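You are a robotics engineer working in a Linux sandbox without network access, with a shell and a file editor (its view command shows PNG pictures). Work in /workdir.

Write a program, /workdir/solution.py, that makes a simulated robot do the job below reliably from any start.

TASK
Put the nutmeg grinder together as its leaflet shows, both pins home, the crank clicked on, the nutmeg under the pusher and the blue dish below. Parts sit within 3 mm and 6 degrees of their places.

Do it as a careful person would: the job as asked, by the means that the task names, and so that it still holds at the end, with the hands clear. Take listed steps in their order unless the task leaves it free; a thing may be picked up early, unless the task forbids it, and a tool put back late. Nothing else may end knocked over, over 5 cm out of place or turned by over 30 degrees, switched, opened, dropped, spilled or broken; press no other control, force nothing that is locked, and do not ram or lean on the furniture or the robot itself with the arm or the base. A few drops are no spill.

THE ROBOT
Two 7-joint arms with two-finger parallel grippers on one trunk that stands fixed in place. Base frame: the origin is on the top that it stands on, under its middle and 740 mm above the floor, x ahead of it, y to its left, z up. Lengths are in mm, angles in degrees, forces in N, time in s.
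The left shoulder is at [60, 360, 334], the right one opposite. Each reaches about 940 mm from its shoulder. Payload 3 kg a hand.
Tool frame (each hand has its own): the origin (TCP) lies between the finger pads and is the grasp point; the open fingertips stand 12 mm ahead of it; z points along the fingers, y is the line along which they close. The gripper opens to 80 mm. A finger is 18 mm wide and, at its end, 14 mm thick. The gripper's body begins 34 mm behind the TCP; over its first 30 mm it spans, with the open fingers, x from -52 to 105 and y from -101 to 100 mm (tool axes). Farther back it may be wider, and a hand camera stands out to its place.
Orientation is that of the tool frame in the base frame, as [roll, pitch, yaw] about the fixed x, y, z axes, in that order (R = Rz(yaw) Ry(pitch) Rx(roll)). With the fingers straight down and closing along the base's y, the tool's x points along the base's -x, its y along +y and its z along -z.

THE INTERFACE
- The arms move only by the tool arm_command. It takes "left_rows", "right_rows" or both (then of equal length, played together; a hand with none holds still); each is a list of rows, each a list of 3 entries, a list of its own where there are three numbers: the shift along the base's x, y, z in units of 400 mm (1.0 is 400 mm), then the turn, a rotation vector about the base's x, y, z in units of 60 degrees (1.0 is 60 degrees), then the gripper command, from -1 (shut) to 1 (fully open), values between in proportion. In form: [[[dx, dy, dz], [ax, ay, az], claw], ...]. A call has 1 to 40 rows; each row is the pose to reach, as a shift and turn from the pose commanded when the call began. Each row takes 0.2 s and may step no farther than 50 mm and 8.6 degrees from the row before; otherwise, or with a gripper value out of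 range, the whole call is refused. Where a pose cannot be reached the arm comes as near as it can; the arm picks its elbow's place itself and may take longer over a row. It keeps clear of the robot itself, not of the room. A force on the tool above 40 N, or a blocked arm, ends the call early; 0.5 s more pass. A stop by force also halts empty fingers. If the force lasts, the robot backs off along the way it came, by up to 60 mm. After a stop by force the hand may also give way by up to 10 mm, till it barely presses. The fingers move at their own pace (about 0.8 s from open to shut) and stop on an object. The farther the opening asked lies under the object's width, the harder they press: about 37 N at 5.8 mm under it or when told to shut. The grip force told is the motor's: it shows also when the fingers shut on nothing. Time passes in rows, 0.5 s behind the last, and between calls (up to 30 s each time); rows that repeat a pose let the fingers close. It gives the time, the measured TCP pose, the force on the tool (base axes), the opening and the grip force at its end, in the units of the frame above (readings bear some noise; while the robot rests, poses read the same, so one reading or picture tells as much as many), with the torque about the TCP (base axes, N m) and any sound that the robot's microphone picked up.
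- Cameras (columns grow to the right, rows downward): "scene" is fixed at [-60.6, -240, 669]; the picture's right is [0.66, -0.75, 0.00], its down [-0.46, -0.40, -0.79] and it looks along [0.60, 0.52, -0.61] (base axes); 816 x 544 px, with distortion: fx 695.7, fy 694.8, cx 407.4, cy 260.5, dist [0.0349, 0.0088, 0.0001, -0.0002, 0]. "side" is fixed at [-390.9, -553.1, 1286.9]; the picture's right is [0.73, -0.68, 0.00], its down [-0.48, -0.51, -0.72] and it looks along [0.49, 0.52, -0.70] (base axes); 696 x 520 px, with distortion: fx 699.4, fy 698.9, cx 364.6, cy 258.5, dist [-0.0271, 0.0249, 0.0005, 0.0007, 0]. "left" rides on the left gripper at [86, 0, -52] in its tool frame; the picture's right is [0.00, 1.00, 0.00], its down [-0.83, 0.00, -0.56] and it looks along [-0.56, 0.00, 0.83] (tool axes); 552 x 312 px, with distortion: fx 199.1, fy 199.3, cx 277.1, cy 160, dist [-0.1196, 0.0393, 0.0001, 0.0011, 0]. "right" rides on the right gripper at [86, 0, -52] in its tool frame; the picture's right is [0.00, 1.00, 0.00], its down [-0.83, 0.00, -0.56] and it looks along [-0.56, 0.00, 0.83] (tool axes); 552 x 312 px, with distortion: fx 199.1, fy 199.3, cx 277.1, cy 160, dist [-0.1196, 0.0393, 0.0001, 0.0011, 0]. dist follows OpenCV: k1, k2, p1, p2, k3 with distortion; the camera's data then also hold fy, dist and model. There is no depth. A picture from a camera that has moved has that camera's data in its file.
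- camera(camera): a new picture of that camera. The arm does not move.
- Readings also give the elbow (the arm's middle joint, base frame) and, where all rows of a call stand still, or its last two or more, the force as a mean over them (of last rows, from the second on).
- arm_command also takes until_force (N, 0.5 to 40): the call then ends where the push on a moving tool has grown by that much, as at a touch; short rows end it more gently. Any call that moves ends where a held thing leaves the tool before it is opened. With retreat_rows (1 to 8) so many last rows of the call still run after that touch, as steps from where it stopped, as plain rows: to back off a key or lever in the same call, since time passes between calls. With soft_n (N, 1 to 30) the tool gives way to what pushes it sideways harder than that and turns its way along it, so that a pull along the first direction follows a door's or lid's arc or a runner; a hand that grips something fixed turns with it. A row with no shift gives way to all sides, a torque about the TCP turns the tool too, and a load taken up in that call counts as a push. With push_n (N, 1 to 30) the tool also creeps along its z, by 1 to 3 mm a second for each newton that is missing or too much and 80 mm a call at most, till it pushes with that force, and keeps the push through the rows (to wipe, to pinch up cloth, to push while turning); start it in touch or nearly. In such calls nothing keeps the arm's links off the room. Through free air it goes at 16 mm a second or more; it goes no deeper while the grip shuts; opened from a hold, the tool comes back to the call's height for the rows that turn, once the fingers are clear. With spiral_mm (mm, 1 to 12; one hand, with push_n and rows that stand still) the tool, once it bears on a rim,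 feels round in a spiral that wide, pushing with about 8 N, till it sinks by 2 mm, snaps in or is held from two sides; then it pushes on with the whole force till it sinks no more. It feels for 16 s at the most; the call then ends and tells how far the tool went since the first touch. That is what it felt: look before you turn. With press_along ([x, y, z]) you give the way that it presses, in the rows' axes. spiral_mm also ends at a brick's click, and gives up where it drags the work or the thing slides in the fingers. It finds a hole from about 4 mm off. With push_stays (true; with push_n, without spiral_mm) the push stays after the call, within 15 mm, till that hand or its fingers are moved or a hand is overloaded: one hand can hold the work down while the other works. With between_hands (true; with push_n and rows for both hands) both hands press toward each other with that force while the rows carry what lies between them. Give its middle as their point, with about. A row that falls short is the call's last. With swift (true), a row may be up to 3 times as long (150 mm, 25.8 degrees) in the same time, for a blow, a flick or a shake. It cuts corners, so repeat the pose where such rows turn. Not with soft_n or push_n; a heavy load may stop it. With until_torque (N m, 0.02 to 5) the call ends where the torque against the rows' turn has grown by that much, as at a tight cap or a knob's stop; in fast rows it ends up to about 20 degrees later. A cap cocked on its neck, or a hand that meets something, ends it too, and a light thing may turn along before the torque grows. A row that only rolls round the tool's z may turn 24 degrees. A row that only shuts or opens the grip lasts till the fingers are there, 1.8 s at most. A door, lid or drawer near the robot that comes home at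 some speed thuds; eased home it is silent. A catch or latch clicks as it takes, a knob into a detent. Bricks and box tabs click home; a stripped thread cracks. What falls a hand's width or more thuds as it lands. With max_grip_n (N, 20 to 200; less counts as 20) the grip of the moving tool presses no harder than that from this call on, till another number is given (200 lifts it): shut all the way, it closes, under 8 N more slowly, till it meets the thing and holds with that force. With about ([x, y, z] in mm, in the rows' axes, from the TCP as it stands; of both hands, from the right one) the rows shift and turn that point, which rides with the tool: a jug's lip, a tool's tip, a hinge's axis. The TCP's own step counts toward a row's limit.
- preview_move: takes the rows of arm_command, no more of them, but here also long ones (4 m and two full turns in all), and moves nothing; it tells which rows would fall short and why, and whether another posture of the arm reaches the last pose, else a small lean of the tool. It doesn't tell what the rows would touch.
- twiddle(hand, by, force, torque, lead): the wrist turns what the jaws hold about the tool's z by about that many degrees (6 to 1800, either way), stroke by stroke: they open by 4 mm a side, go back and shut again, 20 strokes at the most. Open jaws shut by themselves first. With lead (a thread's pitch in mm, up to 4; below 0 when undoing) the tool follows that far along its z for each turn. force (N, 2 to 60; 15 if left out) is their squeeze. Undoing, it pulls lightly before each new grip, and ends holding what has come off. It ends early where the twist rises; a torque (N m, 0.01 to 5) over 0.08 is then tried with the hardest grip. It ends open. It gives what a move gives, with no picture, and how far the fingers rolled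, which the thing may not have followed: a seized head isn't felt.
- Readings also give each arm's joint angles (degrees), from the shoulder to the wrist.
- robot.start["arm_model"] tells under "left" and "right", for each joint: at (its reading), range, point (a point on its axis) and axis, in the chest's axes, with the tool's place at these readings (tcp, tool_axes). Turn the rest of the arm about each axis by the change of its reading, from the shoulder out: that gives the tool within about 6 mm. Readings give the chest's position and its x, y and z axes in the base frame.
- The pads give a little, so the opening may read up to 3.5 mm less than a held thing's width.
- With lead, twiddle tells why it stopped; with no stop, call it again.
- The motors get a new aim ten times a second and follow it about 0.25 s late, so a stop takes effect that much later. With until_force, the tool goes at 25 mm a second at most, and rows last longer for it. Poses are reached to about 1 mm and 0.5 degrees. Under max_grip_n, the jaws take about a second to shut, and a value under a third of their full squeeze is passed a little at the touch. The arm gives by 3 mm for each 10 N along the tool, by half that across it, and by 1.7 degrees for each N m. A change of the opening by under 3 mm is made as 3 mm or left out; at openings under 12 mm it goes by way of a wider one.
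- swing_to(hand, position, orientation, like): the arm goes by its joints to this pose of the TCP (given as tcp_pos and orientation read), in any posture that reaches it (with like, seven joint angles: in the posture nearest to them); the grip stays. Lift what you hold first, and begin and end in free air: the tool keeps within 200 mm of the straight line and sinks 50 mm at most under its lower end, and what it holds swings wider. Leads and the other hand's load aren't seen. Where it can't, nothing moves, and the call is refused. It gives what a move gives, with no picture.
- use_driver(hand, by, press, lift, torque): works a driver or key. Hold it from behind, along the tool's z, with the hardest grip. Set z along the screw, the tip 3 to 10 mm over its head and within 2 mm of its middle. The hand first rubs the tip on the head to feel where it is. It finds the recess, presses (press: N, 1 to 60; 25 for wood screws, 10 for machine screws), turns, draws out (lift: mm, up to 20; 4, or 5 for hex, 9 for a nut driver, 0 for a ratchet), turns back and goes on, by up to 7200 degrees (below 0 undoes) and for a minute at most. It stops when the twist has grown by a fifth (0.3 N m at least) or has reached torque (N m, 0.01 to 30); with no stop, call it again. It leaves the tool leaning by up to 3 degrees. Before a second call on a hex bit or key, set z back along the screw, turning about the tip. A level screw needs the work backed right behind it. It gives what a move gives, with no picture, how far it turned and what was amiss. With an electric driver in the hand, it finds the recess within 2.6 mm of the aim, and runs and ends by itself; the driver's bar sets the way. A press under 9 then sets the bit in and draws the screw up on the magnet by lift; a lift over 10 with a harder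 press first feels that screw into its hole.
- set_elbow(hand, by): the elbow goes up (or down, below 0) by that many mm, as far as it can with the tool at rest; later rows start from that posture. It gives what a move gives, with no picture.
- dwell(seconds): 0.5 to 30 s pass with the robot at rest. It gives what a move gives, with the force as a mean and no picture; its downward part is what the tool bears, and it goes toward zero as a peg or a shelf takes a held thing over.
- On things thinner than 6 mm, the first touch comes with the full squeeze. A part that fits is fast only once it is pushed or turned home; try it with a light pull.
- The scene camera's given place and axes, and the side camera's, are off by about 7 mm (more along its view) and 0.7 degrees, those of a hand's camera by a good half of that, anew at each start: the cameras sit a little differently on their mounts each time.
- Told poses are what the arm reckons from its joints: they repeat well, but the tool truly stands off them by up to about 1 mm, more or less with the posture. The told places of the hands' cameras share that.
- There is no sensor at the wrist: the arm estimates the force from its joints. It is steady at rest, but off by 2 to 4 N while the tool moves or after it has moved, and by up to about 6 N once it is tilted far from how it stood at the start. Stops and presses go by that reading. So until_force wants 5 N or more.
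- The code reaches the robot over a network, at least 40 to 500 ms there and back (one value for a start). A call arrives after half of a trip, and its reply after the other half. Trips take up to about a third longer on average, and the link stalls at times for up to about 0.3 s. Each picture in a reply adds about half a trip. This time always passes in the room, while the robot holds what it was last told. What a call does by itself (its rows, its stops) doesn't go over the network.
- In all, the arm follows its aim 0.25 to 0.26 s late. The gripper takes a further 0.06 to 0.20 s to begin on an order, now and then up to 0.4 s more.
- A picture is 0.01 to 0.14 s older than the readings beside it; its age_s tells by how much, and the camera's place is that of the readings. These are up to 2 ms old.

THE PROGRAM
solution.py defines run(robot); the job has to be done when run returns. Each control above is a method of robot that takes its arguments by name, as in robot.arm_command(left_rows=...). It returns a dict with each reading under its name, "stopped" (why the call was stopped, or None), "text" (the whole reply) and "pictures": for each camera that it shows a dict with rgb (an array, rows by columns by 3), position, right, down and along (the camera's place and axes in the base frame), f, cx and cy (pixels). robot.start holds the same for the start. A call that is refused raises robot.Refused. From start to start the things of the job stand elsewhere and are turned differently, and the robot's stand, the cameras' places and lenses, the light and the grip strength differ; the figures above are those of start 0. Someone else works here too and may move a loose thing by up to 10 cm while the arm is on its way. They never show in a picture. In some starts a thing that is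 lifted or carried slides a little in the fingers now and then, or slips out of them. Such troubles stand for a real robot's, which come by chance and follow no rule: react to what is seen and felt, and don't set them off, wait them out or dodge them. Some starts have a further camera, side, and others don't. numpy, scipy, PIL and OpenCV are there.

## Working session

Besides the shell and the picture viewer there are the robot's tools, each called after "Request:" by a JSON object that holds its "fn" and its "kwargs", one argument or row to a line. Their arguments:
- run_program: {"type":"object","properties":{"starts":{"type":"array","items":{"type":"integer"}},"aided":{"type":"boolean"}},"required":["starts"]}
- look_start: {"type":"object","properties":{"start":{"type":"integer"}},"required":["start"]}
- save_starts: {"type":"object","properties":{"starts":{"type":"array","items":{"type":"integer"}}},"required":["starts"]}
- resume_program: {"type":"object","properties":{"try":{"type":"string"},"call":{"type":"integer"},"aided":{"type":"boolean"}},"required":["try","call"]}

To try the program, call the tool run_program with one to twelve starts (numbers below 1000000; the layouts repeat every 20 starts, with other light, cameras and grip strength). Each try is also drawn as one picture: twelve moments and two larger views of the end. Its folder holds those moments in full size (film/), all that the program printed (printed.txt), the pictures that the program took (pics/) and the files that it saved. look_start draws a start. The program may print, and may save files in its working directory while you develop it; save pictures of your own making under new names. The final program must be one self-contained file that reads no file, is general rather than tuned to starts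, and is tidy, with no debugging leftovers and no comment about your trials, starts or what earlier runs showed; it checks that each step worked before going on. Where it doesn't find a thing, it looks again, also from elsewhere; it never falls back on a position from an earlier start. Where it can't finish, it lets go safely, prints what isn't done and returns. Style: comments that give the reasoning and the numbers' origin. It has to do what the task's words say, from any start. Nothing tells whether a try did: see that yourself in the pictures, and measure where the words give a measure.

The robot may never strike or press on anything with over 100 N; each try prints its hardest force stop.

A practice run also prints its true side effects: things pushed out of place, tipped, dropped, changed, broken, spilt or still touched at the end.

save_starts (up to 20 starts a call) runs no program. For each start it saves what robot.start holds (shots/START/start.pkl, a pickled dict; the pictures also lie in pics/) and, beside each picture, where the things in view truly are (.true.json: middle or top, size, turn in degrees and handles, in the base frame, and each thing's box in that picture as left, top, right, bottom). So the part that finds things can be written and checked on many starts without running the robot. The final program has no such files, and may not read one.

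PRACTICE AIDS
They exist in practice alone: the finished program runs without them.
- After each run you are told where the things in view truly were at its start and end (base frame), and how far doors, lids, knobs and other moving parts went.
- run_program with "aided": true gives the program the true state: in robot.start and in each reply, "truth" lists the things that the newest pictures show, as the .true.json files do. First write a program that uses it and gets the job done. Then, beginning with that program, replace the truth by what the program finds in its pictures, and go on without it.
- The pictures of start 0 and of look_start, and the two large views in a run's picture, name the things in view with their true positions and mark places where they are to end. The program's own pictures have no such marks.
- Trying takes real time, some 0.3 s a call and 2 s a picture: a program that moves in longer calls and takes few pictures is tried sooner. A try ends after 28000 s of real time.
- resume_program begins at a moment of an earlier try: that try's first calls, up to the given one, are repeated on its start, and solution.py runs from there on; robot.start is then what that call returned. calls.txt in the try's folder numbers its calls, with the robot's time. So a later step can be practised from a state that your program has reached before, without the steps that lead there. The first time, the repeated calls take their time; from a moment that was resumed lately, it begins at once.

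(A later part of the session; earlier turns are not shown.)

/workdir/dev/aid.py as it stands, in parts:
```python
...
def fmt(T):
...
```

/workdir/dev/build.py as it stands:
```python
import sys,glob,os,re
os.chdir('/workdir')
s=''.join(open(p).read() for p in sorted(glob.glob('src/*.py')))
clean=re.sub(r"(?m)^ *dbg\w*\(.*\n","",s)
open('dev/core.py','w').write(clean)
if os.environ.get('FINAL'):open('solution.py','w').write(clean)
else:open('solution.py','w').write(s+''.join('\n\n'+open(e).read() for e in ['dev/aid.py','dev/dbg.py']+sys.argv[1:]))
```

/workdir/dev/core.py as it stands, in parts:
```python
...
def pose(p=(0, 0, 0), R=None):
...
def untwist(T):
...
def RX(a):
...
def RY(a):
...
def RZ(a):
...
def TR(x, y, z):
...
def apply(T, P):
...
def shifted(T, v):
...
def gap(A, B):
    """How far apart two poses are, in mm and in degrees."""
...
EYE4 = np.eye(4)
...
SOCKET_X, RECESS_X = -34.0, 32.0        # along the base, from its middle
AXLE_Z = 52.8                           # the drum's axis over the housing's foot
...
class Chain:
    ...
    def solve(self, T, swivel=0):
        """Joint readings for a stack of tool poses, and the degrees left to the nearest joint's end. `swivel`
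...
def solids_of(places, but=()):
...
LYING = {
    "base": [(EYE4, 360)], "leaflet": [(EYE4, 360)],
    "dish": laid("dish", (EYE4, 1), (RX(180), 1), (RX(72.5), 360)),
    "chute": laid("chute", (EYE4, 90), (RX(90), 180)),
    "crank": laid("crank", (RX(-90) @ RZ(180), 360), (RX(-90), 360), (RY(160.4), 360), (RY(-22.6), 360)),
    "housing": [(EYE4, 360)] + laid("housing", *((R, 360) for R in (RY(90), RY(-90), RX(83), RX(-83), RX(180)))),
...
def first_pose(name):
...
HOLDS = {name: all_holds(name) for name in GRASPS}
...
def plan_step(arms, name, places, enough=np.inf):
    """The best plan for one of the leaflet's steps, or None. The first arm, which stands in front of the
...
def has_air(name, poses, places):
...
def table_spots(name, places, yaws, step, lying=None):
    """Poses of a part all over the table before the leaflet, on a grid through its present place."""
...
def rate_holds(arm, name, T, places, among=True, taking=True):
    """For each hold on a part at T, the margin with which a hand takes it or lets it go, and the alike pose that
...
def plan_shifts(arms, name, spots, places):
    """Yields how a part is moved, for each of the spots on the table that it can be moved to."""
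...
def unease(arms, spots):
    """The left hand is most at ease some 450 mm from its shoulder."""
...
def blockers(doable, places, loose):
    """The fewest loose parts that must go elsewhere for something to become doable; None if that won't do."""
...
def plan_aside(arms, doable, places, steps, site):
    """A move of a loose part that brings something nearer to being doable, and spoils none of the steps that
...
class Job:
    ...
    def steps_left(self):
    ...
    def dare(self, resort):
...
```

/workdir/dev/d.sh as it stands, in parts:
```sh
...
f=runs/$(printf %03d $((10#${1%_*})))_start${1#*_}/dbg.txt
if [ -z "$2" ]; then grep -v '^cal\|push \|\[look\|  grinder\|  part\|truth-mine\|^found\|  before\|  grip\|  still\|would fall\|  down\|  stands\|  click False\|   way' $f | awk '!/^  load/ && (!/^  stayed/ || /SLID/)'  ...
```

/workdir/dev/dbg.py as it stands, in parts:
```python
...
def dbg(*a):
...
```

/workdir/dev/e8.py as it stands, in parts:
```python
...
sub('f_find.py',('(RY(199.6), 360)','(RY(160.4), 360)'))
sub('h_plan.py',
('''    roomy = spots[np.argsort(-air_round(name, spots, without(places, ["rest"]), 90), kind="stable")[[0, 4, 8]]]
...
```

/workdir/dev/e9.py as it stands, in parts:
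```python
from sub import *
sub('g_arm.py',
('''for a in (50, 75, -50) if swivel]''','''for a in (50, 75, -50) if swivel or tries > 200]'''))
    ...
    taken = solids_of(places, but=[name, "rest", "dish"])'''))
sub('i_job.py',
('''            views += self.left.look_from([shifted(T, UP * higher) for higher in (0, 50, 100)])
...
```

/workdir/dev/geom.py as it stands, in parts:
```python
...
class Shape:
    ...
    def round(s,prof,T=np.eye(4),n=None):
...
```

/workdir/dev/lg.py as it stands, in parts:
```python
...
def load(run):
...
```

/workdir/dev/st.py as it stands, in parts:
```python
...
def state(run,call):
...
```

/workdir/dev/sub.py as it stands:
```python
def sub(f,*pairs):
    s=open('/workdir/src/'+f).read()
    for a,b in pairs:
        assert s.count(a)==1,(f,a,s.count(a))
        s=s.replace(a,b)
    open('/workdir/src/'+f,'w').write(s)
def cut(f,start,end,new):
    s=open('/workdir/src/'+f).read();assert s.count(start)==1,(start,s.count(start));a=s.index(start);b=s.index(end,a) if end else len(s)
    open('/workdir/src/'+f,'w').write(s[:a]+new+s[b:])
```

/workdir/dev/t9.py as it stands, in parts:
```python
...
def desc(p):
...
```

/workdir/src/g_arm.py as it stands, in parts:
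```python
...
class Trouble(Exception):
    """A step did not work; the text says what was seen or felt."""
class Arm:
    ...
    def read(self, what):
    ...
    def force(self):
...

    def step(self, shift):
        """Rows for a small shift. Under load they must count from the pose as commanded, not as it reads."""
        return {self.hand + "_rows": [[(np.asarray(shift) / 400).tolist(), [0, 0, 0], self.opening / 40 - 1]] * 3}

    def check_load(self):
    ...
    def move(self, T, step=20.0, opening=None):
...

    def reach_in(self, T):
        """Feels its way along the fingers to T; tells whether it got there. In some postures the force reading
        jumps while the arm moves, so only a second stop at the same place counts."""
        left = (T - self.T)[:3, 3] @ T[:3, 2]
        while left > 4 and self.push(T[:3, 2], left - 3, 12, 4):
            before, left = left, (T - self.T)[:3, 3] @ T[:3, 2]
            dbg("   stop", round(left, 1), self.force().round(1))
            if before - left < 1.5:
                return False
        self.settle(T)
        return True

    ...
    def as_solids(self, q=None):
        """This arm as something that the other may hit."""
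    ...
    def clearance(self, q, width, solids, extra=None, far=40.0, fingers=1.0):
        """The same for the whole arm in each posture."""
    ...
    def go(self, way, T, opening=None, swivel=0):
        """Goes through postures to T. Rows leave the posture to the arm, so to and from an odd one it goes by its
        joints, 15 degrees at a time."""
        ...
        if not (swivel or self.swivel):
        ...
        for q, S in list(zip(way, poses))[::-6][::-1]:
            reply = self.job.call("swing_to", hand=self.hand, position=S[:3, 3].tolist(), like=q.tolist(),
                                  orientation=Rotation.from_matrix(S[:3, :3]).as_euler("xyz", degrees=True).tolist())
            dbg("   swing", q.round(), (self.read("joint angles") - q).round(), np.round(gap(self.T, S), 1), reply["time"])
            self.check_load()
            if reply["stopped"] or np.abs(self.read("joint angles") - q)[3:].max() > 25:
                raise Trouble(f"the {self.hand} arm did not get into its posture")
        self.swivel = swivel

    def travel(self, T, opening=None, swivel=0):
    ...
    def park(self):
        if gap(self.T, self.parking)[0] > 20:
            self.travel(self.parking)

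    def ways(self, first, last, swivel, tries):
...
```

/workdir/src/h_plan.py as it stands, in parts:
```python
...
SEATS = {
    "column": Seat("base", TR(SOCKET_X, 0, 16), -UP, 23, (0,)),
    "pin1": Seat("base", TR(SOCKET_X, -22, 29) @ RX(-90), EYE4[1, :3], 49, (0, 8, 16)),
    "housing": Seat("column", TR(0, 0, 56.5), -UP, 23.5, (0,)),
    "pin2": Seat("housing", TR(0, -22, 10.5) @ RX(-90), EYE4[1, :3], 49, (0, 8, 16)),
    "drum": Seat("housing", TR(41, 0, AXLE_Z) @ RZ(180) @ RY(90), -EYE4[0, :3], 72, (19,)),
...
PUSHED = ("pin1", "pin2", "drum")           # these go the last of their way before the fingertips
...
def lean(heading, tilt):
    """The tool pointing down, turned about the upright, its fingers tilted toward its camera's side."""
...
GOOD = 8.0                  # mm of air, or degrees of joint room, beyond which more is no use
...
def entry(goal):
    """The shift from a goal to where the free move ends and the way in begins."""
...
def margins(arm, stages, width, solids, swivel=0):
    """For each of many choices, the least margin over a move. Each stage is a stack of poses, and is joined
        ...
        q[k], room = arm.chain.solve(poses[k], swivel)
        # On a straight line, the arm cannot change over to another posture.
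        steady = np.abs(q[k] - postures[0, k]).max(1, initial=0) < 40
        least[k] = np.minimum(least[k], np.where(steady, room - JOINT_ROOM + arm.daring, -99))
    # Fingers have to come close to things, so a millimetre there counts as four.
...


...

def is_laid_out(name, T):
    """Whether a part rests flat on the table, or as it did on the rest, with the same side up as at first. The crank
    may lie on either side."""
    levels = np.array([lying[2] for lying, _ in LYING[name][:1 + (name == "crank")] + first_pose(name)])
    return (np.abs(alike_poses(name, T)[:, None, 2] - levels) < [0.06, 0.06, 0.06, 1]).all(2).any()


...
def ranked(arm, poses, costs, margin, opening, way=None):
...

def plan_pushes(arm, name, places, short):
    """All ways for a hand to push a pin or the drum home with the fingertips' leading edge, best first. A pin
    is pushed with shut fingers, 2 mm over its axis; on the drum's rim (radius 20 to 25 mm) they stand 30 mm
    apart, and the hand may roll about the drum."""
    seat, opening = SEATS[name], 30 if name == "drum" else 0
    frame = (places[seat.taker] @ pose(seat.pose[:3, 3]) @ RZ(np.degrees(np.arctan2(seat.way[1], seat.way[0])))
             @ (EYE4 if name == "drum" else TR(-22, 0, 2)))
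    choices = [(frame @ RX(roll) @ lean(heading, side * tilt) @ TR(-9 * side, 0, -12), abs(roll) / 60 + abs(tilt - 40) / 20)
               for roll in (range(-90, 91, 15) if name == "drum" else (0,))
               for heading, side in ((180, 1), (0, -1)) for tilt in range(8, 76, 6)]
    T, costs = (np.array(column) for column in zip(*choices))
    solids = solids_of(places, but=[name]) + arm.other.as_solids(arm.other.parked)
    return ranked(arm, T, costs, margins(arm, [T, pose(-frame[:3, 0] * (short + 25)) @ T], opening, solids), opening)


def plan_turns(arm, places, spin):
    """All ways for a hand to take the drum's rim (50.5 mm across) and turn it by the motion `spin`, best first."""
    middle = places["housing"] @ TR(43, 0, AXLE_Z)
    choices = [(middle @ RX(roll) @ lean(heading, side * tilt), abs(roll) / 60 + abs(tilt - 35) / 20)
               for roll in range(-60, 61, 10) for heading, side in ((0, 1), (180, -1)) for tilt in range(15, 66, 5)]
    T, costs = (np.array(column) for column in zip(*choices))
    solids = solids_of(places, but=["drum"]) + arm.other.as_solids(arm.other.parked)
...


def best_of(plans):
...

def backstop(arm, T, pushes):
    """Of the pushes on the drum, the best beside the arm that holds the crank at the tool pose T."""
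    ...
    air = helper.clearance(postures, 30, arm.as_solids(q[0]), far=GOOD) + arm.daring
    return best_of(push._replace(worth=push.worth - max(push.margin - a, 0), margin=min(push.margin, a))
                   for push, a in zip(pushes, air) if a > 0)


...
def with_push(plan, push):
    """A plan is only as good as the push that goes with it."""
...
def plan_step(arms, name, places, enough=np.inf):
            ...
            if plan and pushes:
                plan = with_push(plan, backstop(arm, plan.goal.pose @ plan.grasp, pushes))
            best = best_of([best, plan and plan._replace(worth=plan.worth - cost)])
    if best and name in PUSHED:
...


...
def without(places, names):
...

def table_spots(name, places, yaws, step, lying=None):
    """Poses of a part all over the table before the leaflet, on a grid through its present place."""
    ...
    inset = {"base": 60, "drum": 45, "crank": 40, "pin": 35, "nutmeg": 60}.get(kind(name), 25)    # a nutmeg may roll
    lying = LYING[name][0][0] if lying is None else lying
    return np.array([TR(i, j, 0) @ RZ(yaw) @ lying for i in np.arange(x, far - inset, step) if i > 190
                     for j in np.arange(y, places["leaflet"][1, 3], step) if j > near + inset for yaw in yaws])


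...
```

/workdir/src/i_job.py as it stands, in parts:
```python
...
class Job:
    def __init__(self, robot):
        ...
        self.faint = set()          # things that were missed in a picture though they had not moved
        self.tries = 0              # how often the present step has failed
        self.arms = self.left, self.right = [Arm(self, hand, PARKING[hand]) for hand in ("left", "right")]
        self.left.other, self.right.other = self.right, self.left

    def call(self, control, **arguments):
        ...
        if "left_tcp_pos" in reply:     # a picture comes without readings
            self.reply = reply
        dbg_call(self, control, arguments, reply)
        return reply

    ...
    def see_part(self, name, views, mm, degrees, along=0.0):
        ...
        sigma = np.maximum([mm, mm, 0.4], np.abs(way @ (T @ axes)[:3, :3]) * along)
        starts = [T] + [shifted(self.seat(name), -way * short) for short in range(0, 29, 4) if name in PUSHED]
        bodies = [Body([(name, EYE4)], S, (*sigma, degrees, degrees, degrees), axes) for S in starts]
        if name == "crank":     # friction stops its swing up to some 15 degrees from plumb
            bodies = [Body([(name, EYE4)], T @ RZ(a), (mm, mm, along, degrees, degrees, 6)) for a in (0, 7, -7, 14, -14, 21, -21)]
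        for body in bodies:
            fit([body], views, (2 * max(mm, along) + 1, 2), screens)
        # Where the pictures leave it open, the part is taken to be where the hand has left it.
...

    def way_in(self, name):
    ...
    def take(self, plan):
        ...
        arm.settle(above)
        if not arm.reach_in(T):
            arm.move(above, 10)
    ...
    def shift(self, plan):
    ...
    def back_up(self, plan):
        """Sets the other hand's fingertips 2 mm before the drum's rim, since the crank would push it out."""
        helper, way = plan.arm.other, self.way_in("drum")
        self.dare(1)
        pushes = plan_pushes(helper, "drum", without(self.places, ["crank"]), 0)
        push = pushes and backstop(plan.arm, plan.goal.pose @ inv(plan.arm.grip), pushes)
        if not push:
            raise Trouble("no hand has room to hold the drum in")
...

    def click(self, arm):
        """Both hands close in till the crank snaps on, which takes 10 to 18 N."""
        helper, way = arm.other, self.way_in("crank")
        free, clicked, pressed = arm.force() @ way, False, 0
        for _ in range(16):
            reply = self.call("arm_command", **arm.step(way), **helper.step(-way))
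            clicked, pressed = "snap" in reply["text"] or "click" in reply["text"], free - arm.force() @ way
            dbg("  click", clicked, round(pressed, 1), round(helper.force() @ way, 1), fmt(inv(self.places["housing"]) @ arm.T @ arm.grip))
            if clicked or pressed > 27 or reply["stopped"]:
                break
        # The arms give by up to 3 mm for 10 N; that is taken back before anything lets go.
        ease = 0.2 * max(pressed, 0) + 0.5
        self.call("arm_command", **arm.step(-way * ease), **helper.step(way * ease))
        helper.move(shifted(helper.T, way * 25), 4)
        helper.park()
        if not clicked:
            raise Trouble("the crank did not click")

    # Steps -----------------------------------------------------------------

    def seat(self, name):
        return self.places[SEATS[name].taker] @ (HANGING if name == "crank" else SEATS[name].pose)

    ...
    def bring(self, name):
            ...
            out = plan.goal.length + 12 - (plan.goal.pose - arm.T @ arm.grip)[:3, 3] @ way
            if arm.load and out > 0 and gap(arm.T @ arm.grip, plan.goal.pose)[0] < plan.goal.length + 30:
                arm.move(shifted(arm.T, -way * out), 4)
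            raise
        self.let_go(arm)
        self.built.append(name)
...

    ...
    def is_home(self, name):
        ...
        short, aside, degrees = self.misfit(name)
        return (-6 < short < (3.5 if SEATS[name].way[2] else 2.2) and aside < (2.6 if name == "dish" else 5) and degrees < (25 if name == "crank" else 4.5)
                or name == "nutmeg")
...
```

```bash
cd /workdir/dev; export OMP_NUM_THREADS=1 OPENBLAS_NUM_THREADS=1; cat > t64.py <<'EOF'
from st import *
import core
job,P,A=state(sys.argv[1],int(sys.argv[2]));L,R=A;name=sys.argv[3]
planner=lambda P:plan_step(A,name,P)
for r in range(3):
    dare(A,r);t=time.time();p=planner(P);print(r,'direct',desc(p) if 'desc' in globals() else p and p.margin)
    if p:break
    print(' blockers',blockers(planner,P,job.steps_left()))
    p=plan_aside(A,planner,P,job.steps_left(),P['base']);print(' aside',p and (p.name,p.arm.hand,round(p.margin,1),fmt(p.lying@p.grasp),fmt(p.goal.pose)),round(time.time()-t))
    if p:break
EOF
python3 t64.py 59_115 570 crank
```

```text
0 direct NONETraceback (most recent call last):
  File "/workdir/dev/t64.py", line 8, in <module>
    print(' blockers',blockers(planner,P,job.steps_left()))
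                                         ^^^^^^^^^^^^^^
AttributeError: 'types.SimpleNamespace' object has no attribute 'steps_left'
```

```bash
cd /workdir/dev; export OMP_NUM_THREADS=1 OPENBLAS_NUM_THREADS=1; sed -i 's/job.steps_left()/[n for n in SEATS if n not in job.built]/g' t64.py; python3 t64.py 59_115 570 crank
```

```text
0 direct NONE
 blockers ['crank']
 aside None 7
1 direct NONE
 blockers ['crank']
 aside None 8
2 direct NONE
 blockers ['crank']
 aside None 106
```

```bash
cd /workdir/dev; export OMP_NUM_THREADS=1 OPENBLAS_NUM_THREADS=1; cat > /tmp/a.py <<'EOF'
from st import *
job,P,A=state('59_115',570);L,R=A;name='crank';dare(A,2);site=P['base'];places=P
spots = table_spots(name, places, range(0, LYING[name][0][1], 45), 30)
spots = spots[has_air(name, spots, places) & has_air(name, spots, {"base": site})]
costs = (unease(A, spots) + np.maximum(150 - np.linalg.norm(spots[:, :3, 3] - apply(site, [SOCKET_X, 0, 0]), axis=1), 0)+ 60 * np.random.default_rng(0).random(len(spots)))
spots=spots[np.argsort(costs)[:250]]
print(fmt(P['crank']),fmt(LYING[name][0][0]),fmt(spots[0]))
t=time.time();N=list(plan_shifts(A,name,spots,places));print(len(N),time.time()-t)
ok=[T for T in spots[:30] if plan_step(A,name,{**P,name:T})];print(len(ok))
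sp2=table_spots(name, places, range(0, 360, 45), 30,LYING[name][1][0]);sp2=sp2[has_air(name,sp2,places)];sp2=sp2[np.argsort(unease(A,sp2))[:100]]
N=list(plan_shifts(A,name,sp2,places));print(len(N))
G,W,C=HOLDS['crank']
for a in A:
    m,ly=rate_holds(a,name,P[name],P);print([(k,m[k].round(1)) for k in np.nonzero(m>0)[0]])
EOF
cp /tmp/a.py a_tmp.py; python3 a_tmp.py; rm a_tmp.py
```

```text
[249.3, 342.5, 14.0] [-90.0, -0.0, 63.3] [27.6, 2.9, 14.0] [90.0, 0.0, 180.0] [531.5, 381.4, 14.0] [90.0, 0.0, 45.0]
0 1.0702307224273682
18
56
[(np.int64(39), np.float64(0.0)), (np.int64(609), np.float64(0.1)), (np.int64(610), np.float64(0.5))]
[(np.int64(500), np.float64(0.4)), (np.int64(501), np.float64(0.4)), (np.int64(502), np.float64(0.4))]
```

```bash
cd /workdir; for d in runs/05[1-9]_*; do [ -f $d/dbg.txt ] && grep -q "review pin1" $d/dbg.txt && echo "$d $(grep 'done pin1' $d/dbg.txt | head -1 | cut -c11-26) $(grep -B1 'review pin1' $d/dbg.txt | tr '\n' ' ' | sed 's/  */ /g') | $(grep -B1 'review pin2' $d/dbg.txt | tr '\n' ' '| sed 's/  */ /g')"; done | sed 's/truth-mine//g' | cut -c6-190; dev/d.sh 59_116 | sed -n '/take pin1/,/done drum/p' | cut -c1-900; sed -n '/take pin1/,/done pin1/p' runs/059_start116/dbg.txt | grep "truth-mine pin1"
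```

```text
051_start10 [-0.2  0.3  1.3]   pin1 [-0.9 0.9 0.4] review pin1 0.47 [0.6 0.3 1.7]  |   pin2 [-1. 1.1 0.7] review pin2 0.46 [-0.2 1. 2.5] 
051_start13 [-0.2  0.1  1.5]   pin1 [0.3 0.4 0.8] review pin1 0.46 [1. 0.5 3.2]  |   pin2 [-1. -0.3 1.4] review pin2 0.46 [0.2 1. 2.4] 
051_start18 [0.  0.1 1.3] 10   pin1 [0.5 1.3 0.6] review pin1 0.47 [1.4 0.9 2. ]  |   pin2 [1.5 0.8 1.1] review pin2 0.49 [0.3 0.8 1.8] 
051_start5 [-0.1  0.2  1.3]   pin1 [ 0.3 -0.3 0.6] review pin1 0.46 [1. 0.8 2.2]  |   pin2 [ 0.2 -0.8 1.2] review pin2 0.47 [-0.1 1.2 2.8] 
056_start32 [-0.   0.3  1. ]   pin1 [-1.4 0.3 0.3] review pin1 0.49 [3. 1. 1.5]  |   pin2 [-1.2 -0.2 0.3] review pin2 0.5 [-0.5 1.2 3.1] 
058_start10 [-0.1  0.3  1.4]   pin1 [1.2 0.6 0.4] review pin1 0.47 [0.2 0.9 1.9]  |   pin2 [-0.7 0.2 0.9] review pin2 0.49 [-0.2 0.9 2.9] 
058_start11 [-0.1  0.1  1.2]   pin1 [-0. -0.3 0.5] review pin1 0.46 [1.1 0.5 1.9]  |   pin2 [0.1 0.6 0.7] review pin2 0.46 [0.3 1. 1.9] 
058_start7 [0.  0.1 1.2] 46   pin1 [0.3 0.9 0.7] review pin1 0.46 [0.1 0.9 2.5]  |   pin2 [-1.4 0.1 1.6] review pin2 0.46 [-0.1 1. 3.2] 
058_start9 [0.1 0.1 0.9] 31   pin1 [-1.3 -0.3 0.5] review pin1 0.46 [1.4 0.2 1.7]  |   pin2 [ 0.8 -0.6 0.8] review pin2 0.46 [0.6 0.9 2.4] 
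059_start112 [0.1 0.2 1. ] 35   pin1 [ 0.6 -0.5 0.5] review pin1 0.46 [1. 0.7 1.9]  |   pin2 [-1.4 0.1 0.8] review pin2 0.46 [0.2 0.8 2.4] 
059_start113 [-0.2  0.3  1.4]   pin1 [-0.4 -0.7 0.5] review pin1 0.46 [1.3 0.2 1.8]  |   pin2 [-0.1 -0. 0.8] review pin2 0.46 [0.2 0.5 2.1] 
059_start114 [-0.1  0.1  1.2]   pin1 [0.4 0.5 0.7] review pin1 0.46 [1.2 0.7 2.5]  |   pin2 [-0.9 -0.7 1.5] review pin2 0.47 [-0. 0.8 2.6] 
059_start116 [-0.1  0.1  0.8]   pin1 [0.5 0.9 0.4] review pin1 0.48 [3.1 0.8 1.8]  |   pin2 [ 0.1 -0.2 0.7] review pin2 0.46 [-0.3 0.4 2.7] 
059_start118 [0.1 0.1 1.3] 59   pin1 [0.8 1.2 0.5] review pin1 0.49 [0.2 0.2 2. ]  |   pin2 [0.2 0.3 1.1] review pin2 0.46 [-0.1 0.6 2.4] 
059_start121 [-0.1  1.   2.7]   pin1 [0.1 0.4 0.8] review pin1 0.48 [1.4 0.4 2.8]  |   pin2 [0.2 0.2 0.9] review pin2 0.46 [-0. 0.7 2.5] 
059_start123 [0.  0.1 0.7] 48   pin1 [-0.3 -1.3 0.4] review pin1 0.53 [0.2 0.2 1.5]  |   pin2 [ 0.3 -0.8 0.4] review pin2 0.46 [0.1 1. 2.8] 
take pin1 left 4.6 0 | peck 0 True -0.1 | seen pin1 0.62 [-0.1  0.1  0.5] 419.0 | pushed left 0.8 9.9 from 2 | seen pin1 0.56 [-0.1  0.1  0.8] 448.4
done pin1 [-0.1  0.1  0.8] 448.4
take housing left 8.0 0
DROP housing 8 13 [438. 362. 145.]
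TROUBLE housing the housing slipped out of the fingers 259
locate housing [(0.62, [442.0, 368.0, 69.0]), (0.42, [442.0, 367.0, 55.0]), (0.27, [268.0, 46.0, 28.0]), (0.23, [597.0, 53.0, 26.0])] | close [442. 368.  69.] 3 (0.62, [442.0, 368.0, 69.0]) | TRUE housing [441.0, 368.0, 63.0] yaw 5.0 tilt 0 [16.0, 109.0]
refound housing [443.0, 367.8, 16.0] [-0.0, -0.0, 5.0]
take housing left 8.0 0
take housing left 7.8 0
MISSED pusher 78 0.26 | peck 0 True -1.2 | seen housing 0.68 [-1.4  0.3  0.8] 658.5
done housing [-1.4  0.3  0.8] 658.5
take pin2 left 5.6 8 | stayed 0.43 58 SLID
TROUBLE pin2 the pin2 has slid in the fingers 378
take pin2 left 5.6 8 | peck 0 True 36.7 | peck 1 True 37.6 | peck 2 True 37.5 | peck 3 True 37.6 | peck 4 True 37.6 | peck 5 True 37.3 | peck 6 True 37.6 | peck 7 True 37.8 | peck 8 True 37.7 | peck 9 True 37.9 | peck 10 True 37.6 | peck 11 True 37.6 | peck 12 True 37.5
TROUBLE pin2 the pin2 does not go in 500
take pin2 left 5.6 8 | peck 0 True 3.6 | seen pin2 0.58 [13.2  0.   0.8] 1011.1 | pushed left 3.6 8.8 from 15.2 | seen pin2 0.0 [0. 0. 0.] 1074.3 | seen pin2 0.46 [0.6 1.  0.7] 1092.2
done pin2 [0.6 1.  0.7] 1092.2
take drum left 8.0 19 | stayed 0.24 110 SLID
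TROUBLE drum the drum has slid in the fingers 623
take drum left 8.0 19 | peck 0 False -0.1 | seen drum 0.63 [18.4  0.3  0.2] 1216.9 | pushed left 8.4 6.8 from 20.4 | seen drum 0.64 [1.  0.1 0.2] 1285.0
done drum [1.  0.1 0.2] 1285.0
     truth-mine pin1 [0.6 0.2 0.1]
     truth-mine pin1 [0.7 0.3 0.2]
```

```bash
cd /workdir/dev; export OMP_NUM_THREADS=1 OPENBLAS_NUM_THREADS=1; cat > ed_tmp.py <<'EOF'
from sub import *
sub('h_plan.py',
('''        # On a straight line, the arm cannot change over to another posture.
        steady = np.abs(q[k] - postures[0, k]).max(1, initial=0) < 40
''','''        # On a straight line, the arm cannot change over to another posture of its forearm and wrist.
        steady = np.abs(q[k] - postures[0, k])[:, 3:].max(1, initial=0) < 40
'''),
('''    levels = np.array([lying[2] for lying, _ in LYING[name][:1 + (name == "crank")] + first_pose(name)])
''','''    levels = np.array([lying[2] for lying, _ in laid_out(name) + first_pose(name)])
'''),
('''def is_laid_out(name, T):
    """Whether a part rests flat on the table, or as it did on the rest, with the same side up as at first. The crank
    may lie on either side."""
''','''def laid_out(name):
    """How a part has to lie to be put in: as at first, but the crank on either side."""
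    return LYING[name][:1 + (name == "crank")]


def is_laid_out(name, T):
    """Whether a part lies so, flat on the table or as it did on the rest."""
'''),
('''        spots = table_spots(name, places, range(0, LYING[name][0][1], 45), 30)
''','''        spots = np.vstack([table_spots(name, places, range(0, period, 45), 30, lying) for lying, period in laid_out(name)])
'''),
('''def table_spots(name, places, yaws, step, lying=None):''','''def table_spots(name, places, yaws, step, lying=EYE4):'''),
('''    lying = LYING[name][0][0] if lying is None else lying
''',''),
('''                plan = with_push(plan, backstop(arm, plan.goal.pose @ plan.grasp, pushes))
''','''                T = plan.goal.pose @ plan.grasp
                plan = with_push(plan, backstop(arm, arm.chain.solve([T, shifted(T, entry(plan.goal))])[0], pushes))
'''))
cut('h_plan.py','def plan_pushes(arm, name, places, short):','def plan_turns(','''def plan_pushes(arm, name, places, short):
    """All ways for a hand to push a pin or the drum home with the fingertips' leading edge, best first.

    On the drum's rim (radius 20 to 25 mm) the fingers stand 30 mm apart, and the hand may roll about the drum.
    A pin is pushed 2 mm over its axis, with shut fingers or, where the housing is in the camera's way, with one
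    finger of the open hand."""
    seat, pushes = SEATS[name], []
    frame = (places[seat.taker] @ pose(seat.pose[:3, 3]) @ RZ(np.degrees(np.arctan2(seat.way[1], seat.way[0])))
             @ (EYE4 if name == "drum" else TR(-22, 0, 2)))
    solids = solids_of(places, but=[name]) + arm.other.as_solids(arm.other.parked)
    for opening, asides, cost in [(30, (0,), 0)] if name == "drum" else [(0, (0,), 0), (80, (47, -47), 6)]:
        choices = [(frame @ RX(roll) @ lean(heading, side * tilt) @ TR(-9 * side, aside, -12),
                    cost + abs(roll) / 60 + abs(tilt - 40) / 20)
                   for roll in (range(-90, 91, 15) if name == "drum" else (0,)) for aside in asides
                   for heading, side in ((180, 1), (0, -1)) for tilt in range(8, 76, 3 if any(asides) else 6)]
        T, costs = (np.array(column) for column in zip(*choices))
        pushes = pushes or ranked(arm, T, costs, margins(arm, [T, pose(-frame[:3, 0] * (short + 25)) @ T], opening, solids), opening)
    return pushes


''')
cut('h_plan.py','def backstop(arm, T, pushes):','    return best_of(push._replace','''def backstop(arm, passed, pushes):
    """Of the pushes on the drum, the best beside the arm that holds the crank and passes these postures."""
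    postures = arm.other.chain.solve([push.pose for push in pushes])[0]
    air = arm.other.clearance(postures, 30, [solid for q in passed for solid in arm.as_solids(q)], far=GOOD) + arm.daring
''')
sub('g_arm.py',
('''    def step(self, shift):
        """Rows for a small shift. Under load they must count from the pose as commanded, not as it reads."""
        return {self.hand + "_rows": [[(np.asarray(shift) / 400).tolist(), [0, 0, 0], self.opening / 40 - 1]] * 3}
''','''    def step(self, shift, spin=np.zeros(3)):
        """Rows for a small move. Under load they must count from the pose as commanded, not as it reads."""
        return {self.hand + "_rows": [[(shift / 400).tolist(), (spin / 60).tolist(), self.opening / 40 - 1]] * 3}
'''),
('''            reply = self.job.call("swing_to", hand=self.hand, position=S[:3, 3].tolist(), like=q.tolist(),
                                  orientation=Rotation.from_matrix(S[:3, :3]).as_euler("xyz", degrees=True).tolist())
            dbg("   swing", q.round(), (self.read("joint angles") - q).round(), np.round(gap(self.T, S), 1), reply["time"])
            self.check_load()
            if reply["stopped"] or np.abs(self.read("joint angles") - q)[3:].max() > 25:
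                raise Trouble(f"the {self.hand} arm did not get into its posture")
        self.swivel = swivel
''','''            self.swing(S, q)
        self.swivel = swivel

    def swing(self, T, q):
        reply = self.job.call("swing_to", hand=self.hand, position=T[:3, 3].tolist(), like=q.tolist(),
                              orientation=Rotation.from_matrix(T[:3, :3]).as_euler("xyz", degrees=True).tolist())
        dbg("   swing", q.round(), (self.read("joint angles") - q).round(), np.round(gap(self.T, T), 1), reply["time"])
        self.check_load()
        if reply["stopped"] or np.abs(self.read("joint angles") - q)[3:].max() > 25:
            raise Trouble(f"the {self.hand} arm did not get into its posture")
'''),
('''        if gap(self.T, self.parking)[0] > 20:
            self.travel(self.parking)
''','''        """The other arm's plans count on this one's whole posture, so that is put right, too."""
        if gap(self.T, self.parking)[0] > 20:
            self.travel(self.parking)
            if np.abs(self.read("joint angles") - self.parked).max() > 6:
                with suppress(self.robot.Refused):
                    self.swing(self.parking, self.parked)
'''))
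sub('i_job.py',
('''        self.tries = 0              # how often the present step has failed
''','''        self.tries = 0              # how often the present step has failed
        self.clicked = False        # whether the crank was heard to snap on
'''),
('''            self.reply = reply
''','''            self.reply = reply
        self.clicked = self.clicked or "snap" in reply["text"] or "click" in reply["text"]
'''),
('''        starts = [T] + [shifted(self.seat(name), -way * short) for short in range(0, 29, 4) if name in PUSHED]
''','''        starts = [T] + [shifted(self.seat(name), -way * short) for short in range(0, 29, 4) if name in PUSHED]
        if name == "drum":      # far out, it tips over the lip of the housing's mouth, as its 3 mm of play allow
            lip = self.places["housing"] @ TR(24.8, 0, AXLE_Z - 23.5)
            starts += [lip @ RY(np.degrees(3 / (50 - short))) @ inv(lip) @ shifted(self.seat(name), -way * short)
                       for short in range(24, 40, 4)]
'''),
('''        helper, way = plan.arm.other, self.way_in("drum")
        self.dare(1)
        pushes = plan_pushes(helper, "drum", without(self.places, ["crank"]), 0)
        push = pushes and backstop(plan.arm, plan.goal.pose @ inv(plan.arm.grip), pushes)
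''','''        arm, helper, way = plan.arm, plan.arm.other, self.way_in("drum")
        self.dare(1)
        pushes = plan_pushes(helper, "drum", without(self.places, ["crank"]), 0)
        passed = [arm.read("joint angles"), arm.chain.solve(plan.goal.pose @ inv(arm.grip))[0][0]]
        push = pushes and backstop(arm, passed, pushes)
'''),
('''            if arm.load and out > 0 and gap(arm.T @ arm.grip, plan.goal.pose)[0] < plan.goal.length + 30:
                arm.move(shifted(arm.T, -way * out), 4)
            raise
''','''            # The part is drawn out for another try. If it holds fast, it is left there and looked at.
            begun = arm.load and out > 0 and gap(arm.T @ arm.grip, plan.goal.pose)[0] < plan.goal.length + 30
            if not (begun and all(arm.push(-way, out, 8, 4) for _ in range(1 + (name != "crank")))):
                raise
'''))
cut('i_job.py','    def click(self, arm):','    # Steps ---','''    def click(self, arm):
        """Both hands close in till the crank snaps on, which takes 10 to 18 N. Its arm levers the hand round by a
        degree for each 7 N; that is taken back step by step, or the hub would jam askew."""
        helper, way, start = arm.other, self.way_in("crank"), arm.T
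        free, pressed, self.clicked = arm.force() @ way, 0, False
        for _ in range(16):
            reply = self.call("arm_command", **arm.step(way, untwist(start @ inv(arm.T))[3:]), **helper.step(-way))
            pressed = free - arm.force() @ way
            dbg("  click", self.clicked, round(pressed, 1), round(helper.force() @ way, 1), fmt(inv(self.places["housing"]) @ arm.T @ arm.grip))
            if self.clicked or pressed > 25 or reply["stopped"]:
                break
        # Each arm gives by up to 4 mm for 10 N; that is taken back before anything lets go.
        ease = 0.3 * max(pressed, 0) + 0.5
        self.call("arm_command", **arm.step(-way * ease), **helper.step(way * ease))
        self.call("arm_command", **helper.step(way * 8))
        with suppress(Trouble):
            helper.move(shifted(helper.T, way * 17), 4)
            helper.park()
        if not self.clicked:
            raise Trouble("the crank did not click")

''')
EOF
python3 ed_tmp.py; rm ed_tmp.py; cd ..; grep -h "heard" runs/05*/dbg.txt | sed 's/.*heard/heard/' | sort | uniq -c; grep -n "\.step(" src/*.py; grep -n "table_spots(" src/*.py
```

```text
      1 heard: pop
     19 heard: snap
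     14 heard: thud
      1 heard: thud, thud
src/i_job.py:434:            self.call("arm_command", **arm.step(way))
src/i_job.py:441:        self.call("arm_command", **arm.step(-way * 4))
src/i_job.py:465:            reply = self.call("arm_command", **arm.step(way, untwist(start @ inv(arm.T))[3:]), **helper.step(-way))
src/i_job.py:472:        self.call("arm_command", **arm.step(-way * ease), **helper.step(way * ease))
src/i_job.py:473:        self.call("arm_command", **helper.step(way * 8))
src/h_plan.py:315:def table_spots(name, places, yaws, step, lying=EYE4):
src/h_plan.py:408:    sites = table_spots("base", places, front + np.arange(-45, 46, 15), 20)
src/h_plan.py:457:        spots = np.vstack([table_spots(name, places, range(0, period, 45), 30, lying) for lying, period in laid_out(name)])
src/i_job.py:647:        spots = table_spots(name, {**rest, name: arm.source}, ROUND, 30, nearest_rest(name, arm.source))
```

```bash
cd /workdir/dev; export OMP_NUM_THREADS=1 OPENBLAS_NUM_THREADS=1; cat > ed_tmp.py <<'EOF'
from sub import *
cut('g_arm.py','    def reach_in(self, T):','            dbg("   stop"','''    def feel_to(self, T, way=None, force=12):
        """Feels its way to T, along the fingers or another `way`; tells whether it got there. In some postures the
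        force reading jumps while the arm moves, so only a second stop at the same place counts."""
        way = T[:3, 2] if way is None else way
        left = (T - self.T)[:3, 3] @ way
        while left > 4 and self.push(way, left - 3, force, 4):
            before, left = left, (T - self.T)[:3, 3] @ way
''')
sub('i_job.py',('''            if not (begun and all(arm.push(-way, out, 8, 4) for _ in range(1 + (name != "crank")))):
''','''            if not begun or arm.feel_to(shifted(arm.T, -way * out), -way, 7):
'''),
('(3.5 if SEATS[name].way[2] else 2.2)','(3.5 if SEATS[name].way[2] else 2.1)'))
s=open('/workdir/src/i_job.py').read().replace('reach_in(','feel_to(');open('/workdir/src/i_job.py','w').write(s)
EOF
python3 ed_tmp.py; rm ed_tmp.py; cd ..; python3 dev/build.py; cd dev; python3 t64.py 59_115 570 crank;  python3 t64.py 59_122 560 crank; python3 - <<'EOF'
from st import *
job,P,A=state('59_116',1100)
for r in (0,1):
  dare(A,r)
  for a in A:print(r,a.hand,[(round(p.margin,1),p.opening,fmt(p.pose)) for p in plan_pushes(a,'pin1',P,5)[:3]])
for d in sorted(glob.glob('/workdir/runs/05[1-9]_*/states.pkl')):
    S=pickle.load(open(d,'rb'));c=max(S)
    if len(S[c]['job']['built'])<11:continue
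    job,P,A=state(d.split('/')[3].replace('start',''),c);dare(A,1);print(d[14:26],[[(round(p.margin,1),p.opening) for p in plan_pushes(a,n,P,5)[:1]] for n in ('pin1','pin2','drum') for a in A])
EOF
```

```text
0 direct NONE
 blockers ['crank']
 aside None 8
1 direct NONE
 blockers ['crank']
 aside None 9
2 direct NONE
 blockers ['crank']
 aside ('crank', 'left', np.float64(1.3), '[283.5, 387.5, 17.4] [180.0, 12.0, 153.3]', '[501.5, 424.6, 14.0] [-90.0, 0.0, -45.0]') 19
0 direct R2/t23
0 left [(np.float64(4.8), 80, '[312.5, 279.7, 37.8] [180.0, 26.0, -89.9]'), (np.float64(2.0), 80, '[312.5, 279.3, 37.1] [180.0, 29.0, -89.9]')]
0 right [(np.float64(2.6), 80, '[406.5, 280.2, 38.5] [180.0, 23.0, -89.9]'), (np.float64(2.3), 80, '[312.5, 280.1, 38.5] [180.0, 23.0, -89.9]'), (np.float64(1.8), 80, '[312.5, 279.3, 37.1] [180.0, 29.0, -89.9]')]
1 left [(np.float64(6.6), 80, '[312.5, 279.7, 37.8] [180.0, 26.0, -89.9]'), (np.float64(3.8), 80, '[312.5, 279.3, 37.1] [180.0, 29.0, -89.9]')]
1 right [(np.float64(4.4), 80, '[406.5, 280.2, 38.5] [180.0, 23.0, -89.9]'), (np.float64(4.1), 80, '[312.5, 280.1, 38.5] [180.0, 23.0, -89.9]'), (np.float64(3.6), 80, '[312.5, 279.3, 37.1] [180.0, 29.0, -89.9]')]
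051_start10/ [[(np.float64(4.7), 80)], [(np.float64(3.8), 80)], [(np.float64(8.0), 0)], [(np.float64(5.1), 0)], [(np.float64(8.0), 30)], [(np.float64(8.0), 30)]]
051_start13/ [[(np.float64(3.8), 0)], [(np.float64(3.8), 0)], [(np.float64(8.0), 0)], [(np.float64(8.0), 0)], [(np.float64(8.0), 30)], [(np.float64(8.0), 30)]]
051_start18/ [[(np.float64(2.2), 0)], [(np.float64(2.3), 0)], [(np.float64(8.0), 0)], [(np.float64(8.0), 0)], [(np.float64(8.0), 30)], [(np.float64(8.0), 30)]]
051_start5/s [[(np.float64(2.4), 80)], [(np.float64(3.4), 80)], [(np.float64(8.0), 0)], [(np.float64(8.0), 0)], [(np.float64(8.0), 30)], [(np.float64(8.0), 30)]]Traceback (most recent call last):
  File "<stdin>", line 7, in <module>
ValueError: max() iterable argument is empty
```

```bash
cd /workdir && ls && wc -l src/*.py && ls runs | tail -20 && cat dev/build.py
```

```text
bak
dev
pics
runs
shots
solution.py
src
start0
   102 src/a_geom.py
   158 src/b_parts.py
    84 src/c_kin.py
    83 src/d_space.py
   217 src/e_vision.py
   269 src/f_find.py
   302 src/g_arm.py
   523 src/h_plan.py
   734 src/i_job.py
  2472 total
058_start2
058_start3
058_start4
058_start5
058_start6
058_start7
058_start8
058_start9
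059_start112
059_start113
059_start114
059_start115
059_start116
059_start117
059_start118
059_start119
059_start120
059_start121
059_start122
059_start123
import sys,glob,os,re
os.chdir('/workdir')
s=''.join(open(p).read() for p in sorted(glob.glob('src/*.py')))
clean=re.sub(r"(?m)^ *dbg\w*\(.*\n","",s)
open('dev/core.py','w').write(clean)
if os.environ.get('FINAL'):open('solution.py','w').write(clean)
else:open('solution.py','w').write(s+''.join('\n\n'+open(e).read() for e in ['dev/aid.py','dev/dbg.py']+sys.argv[1:]))
```

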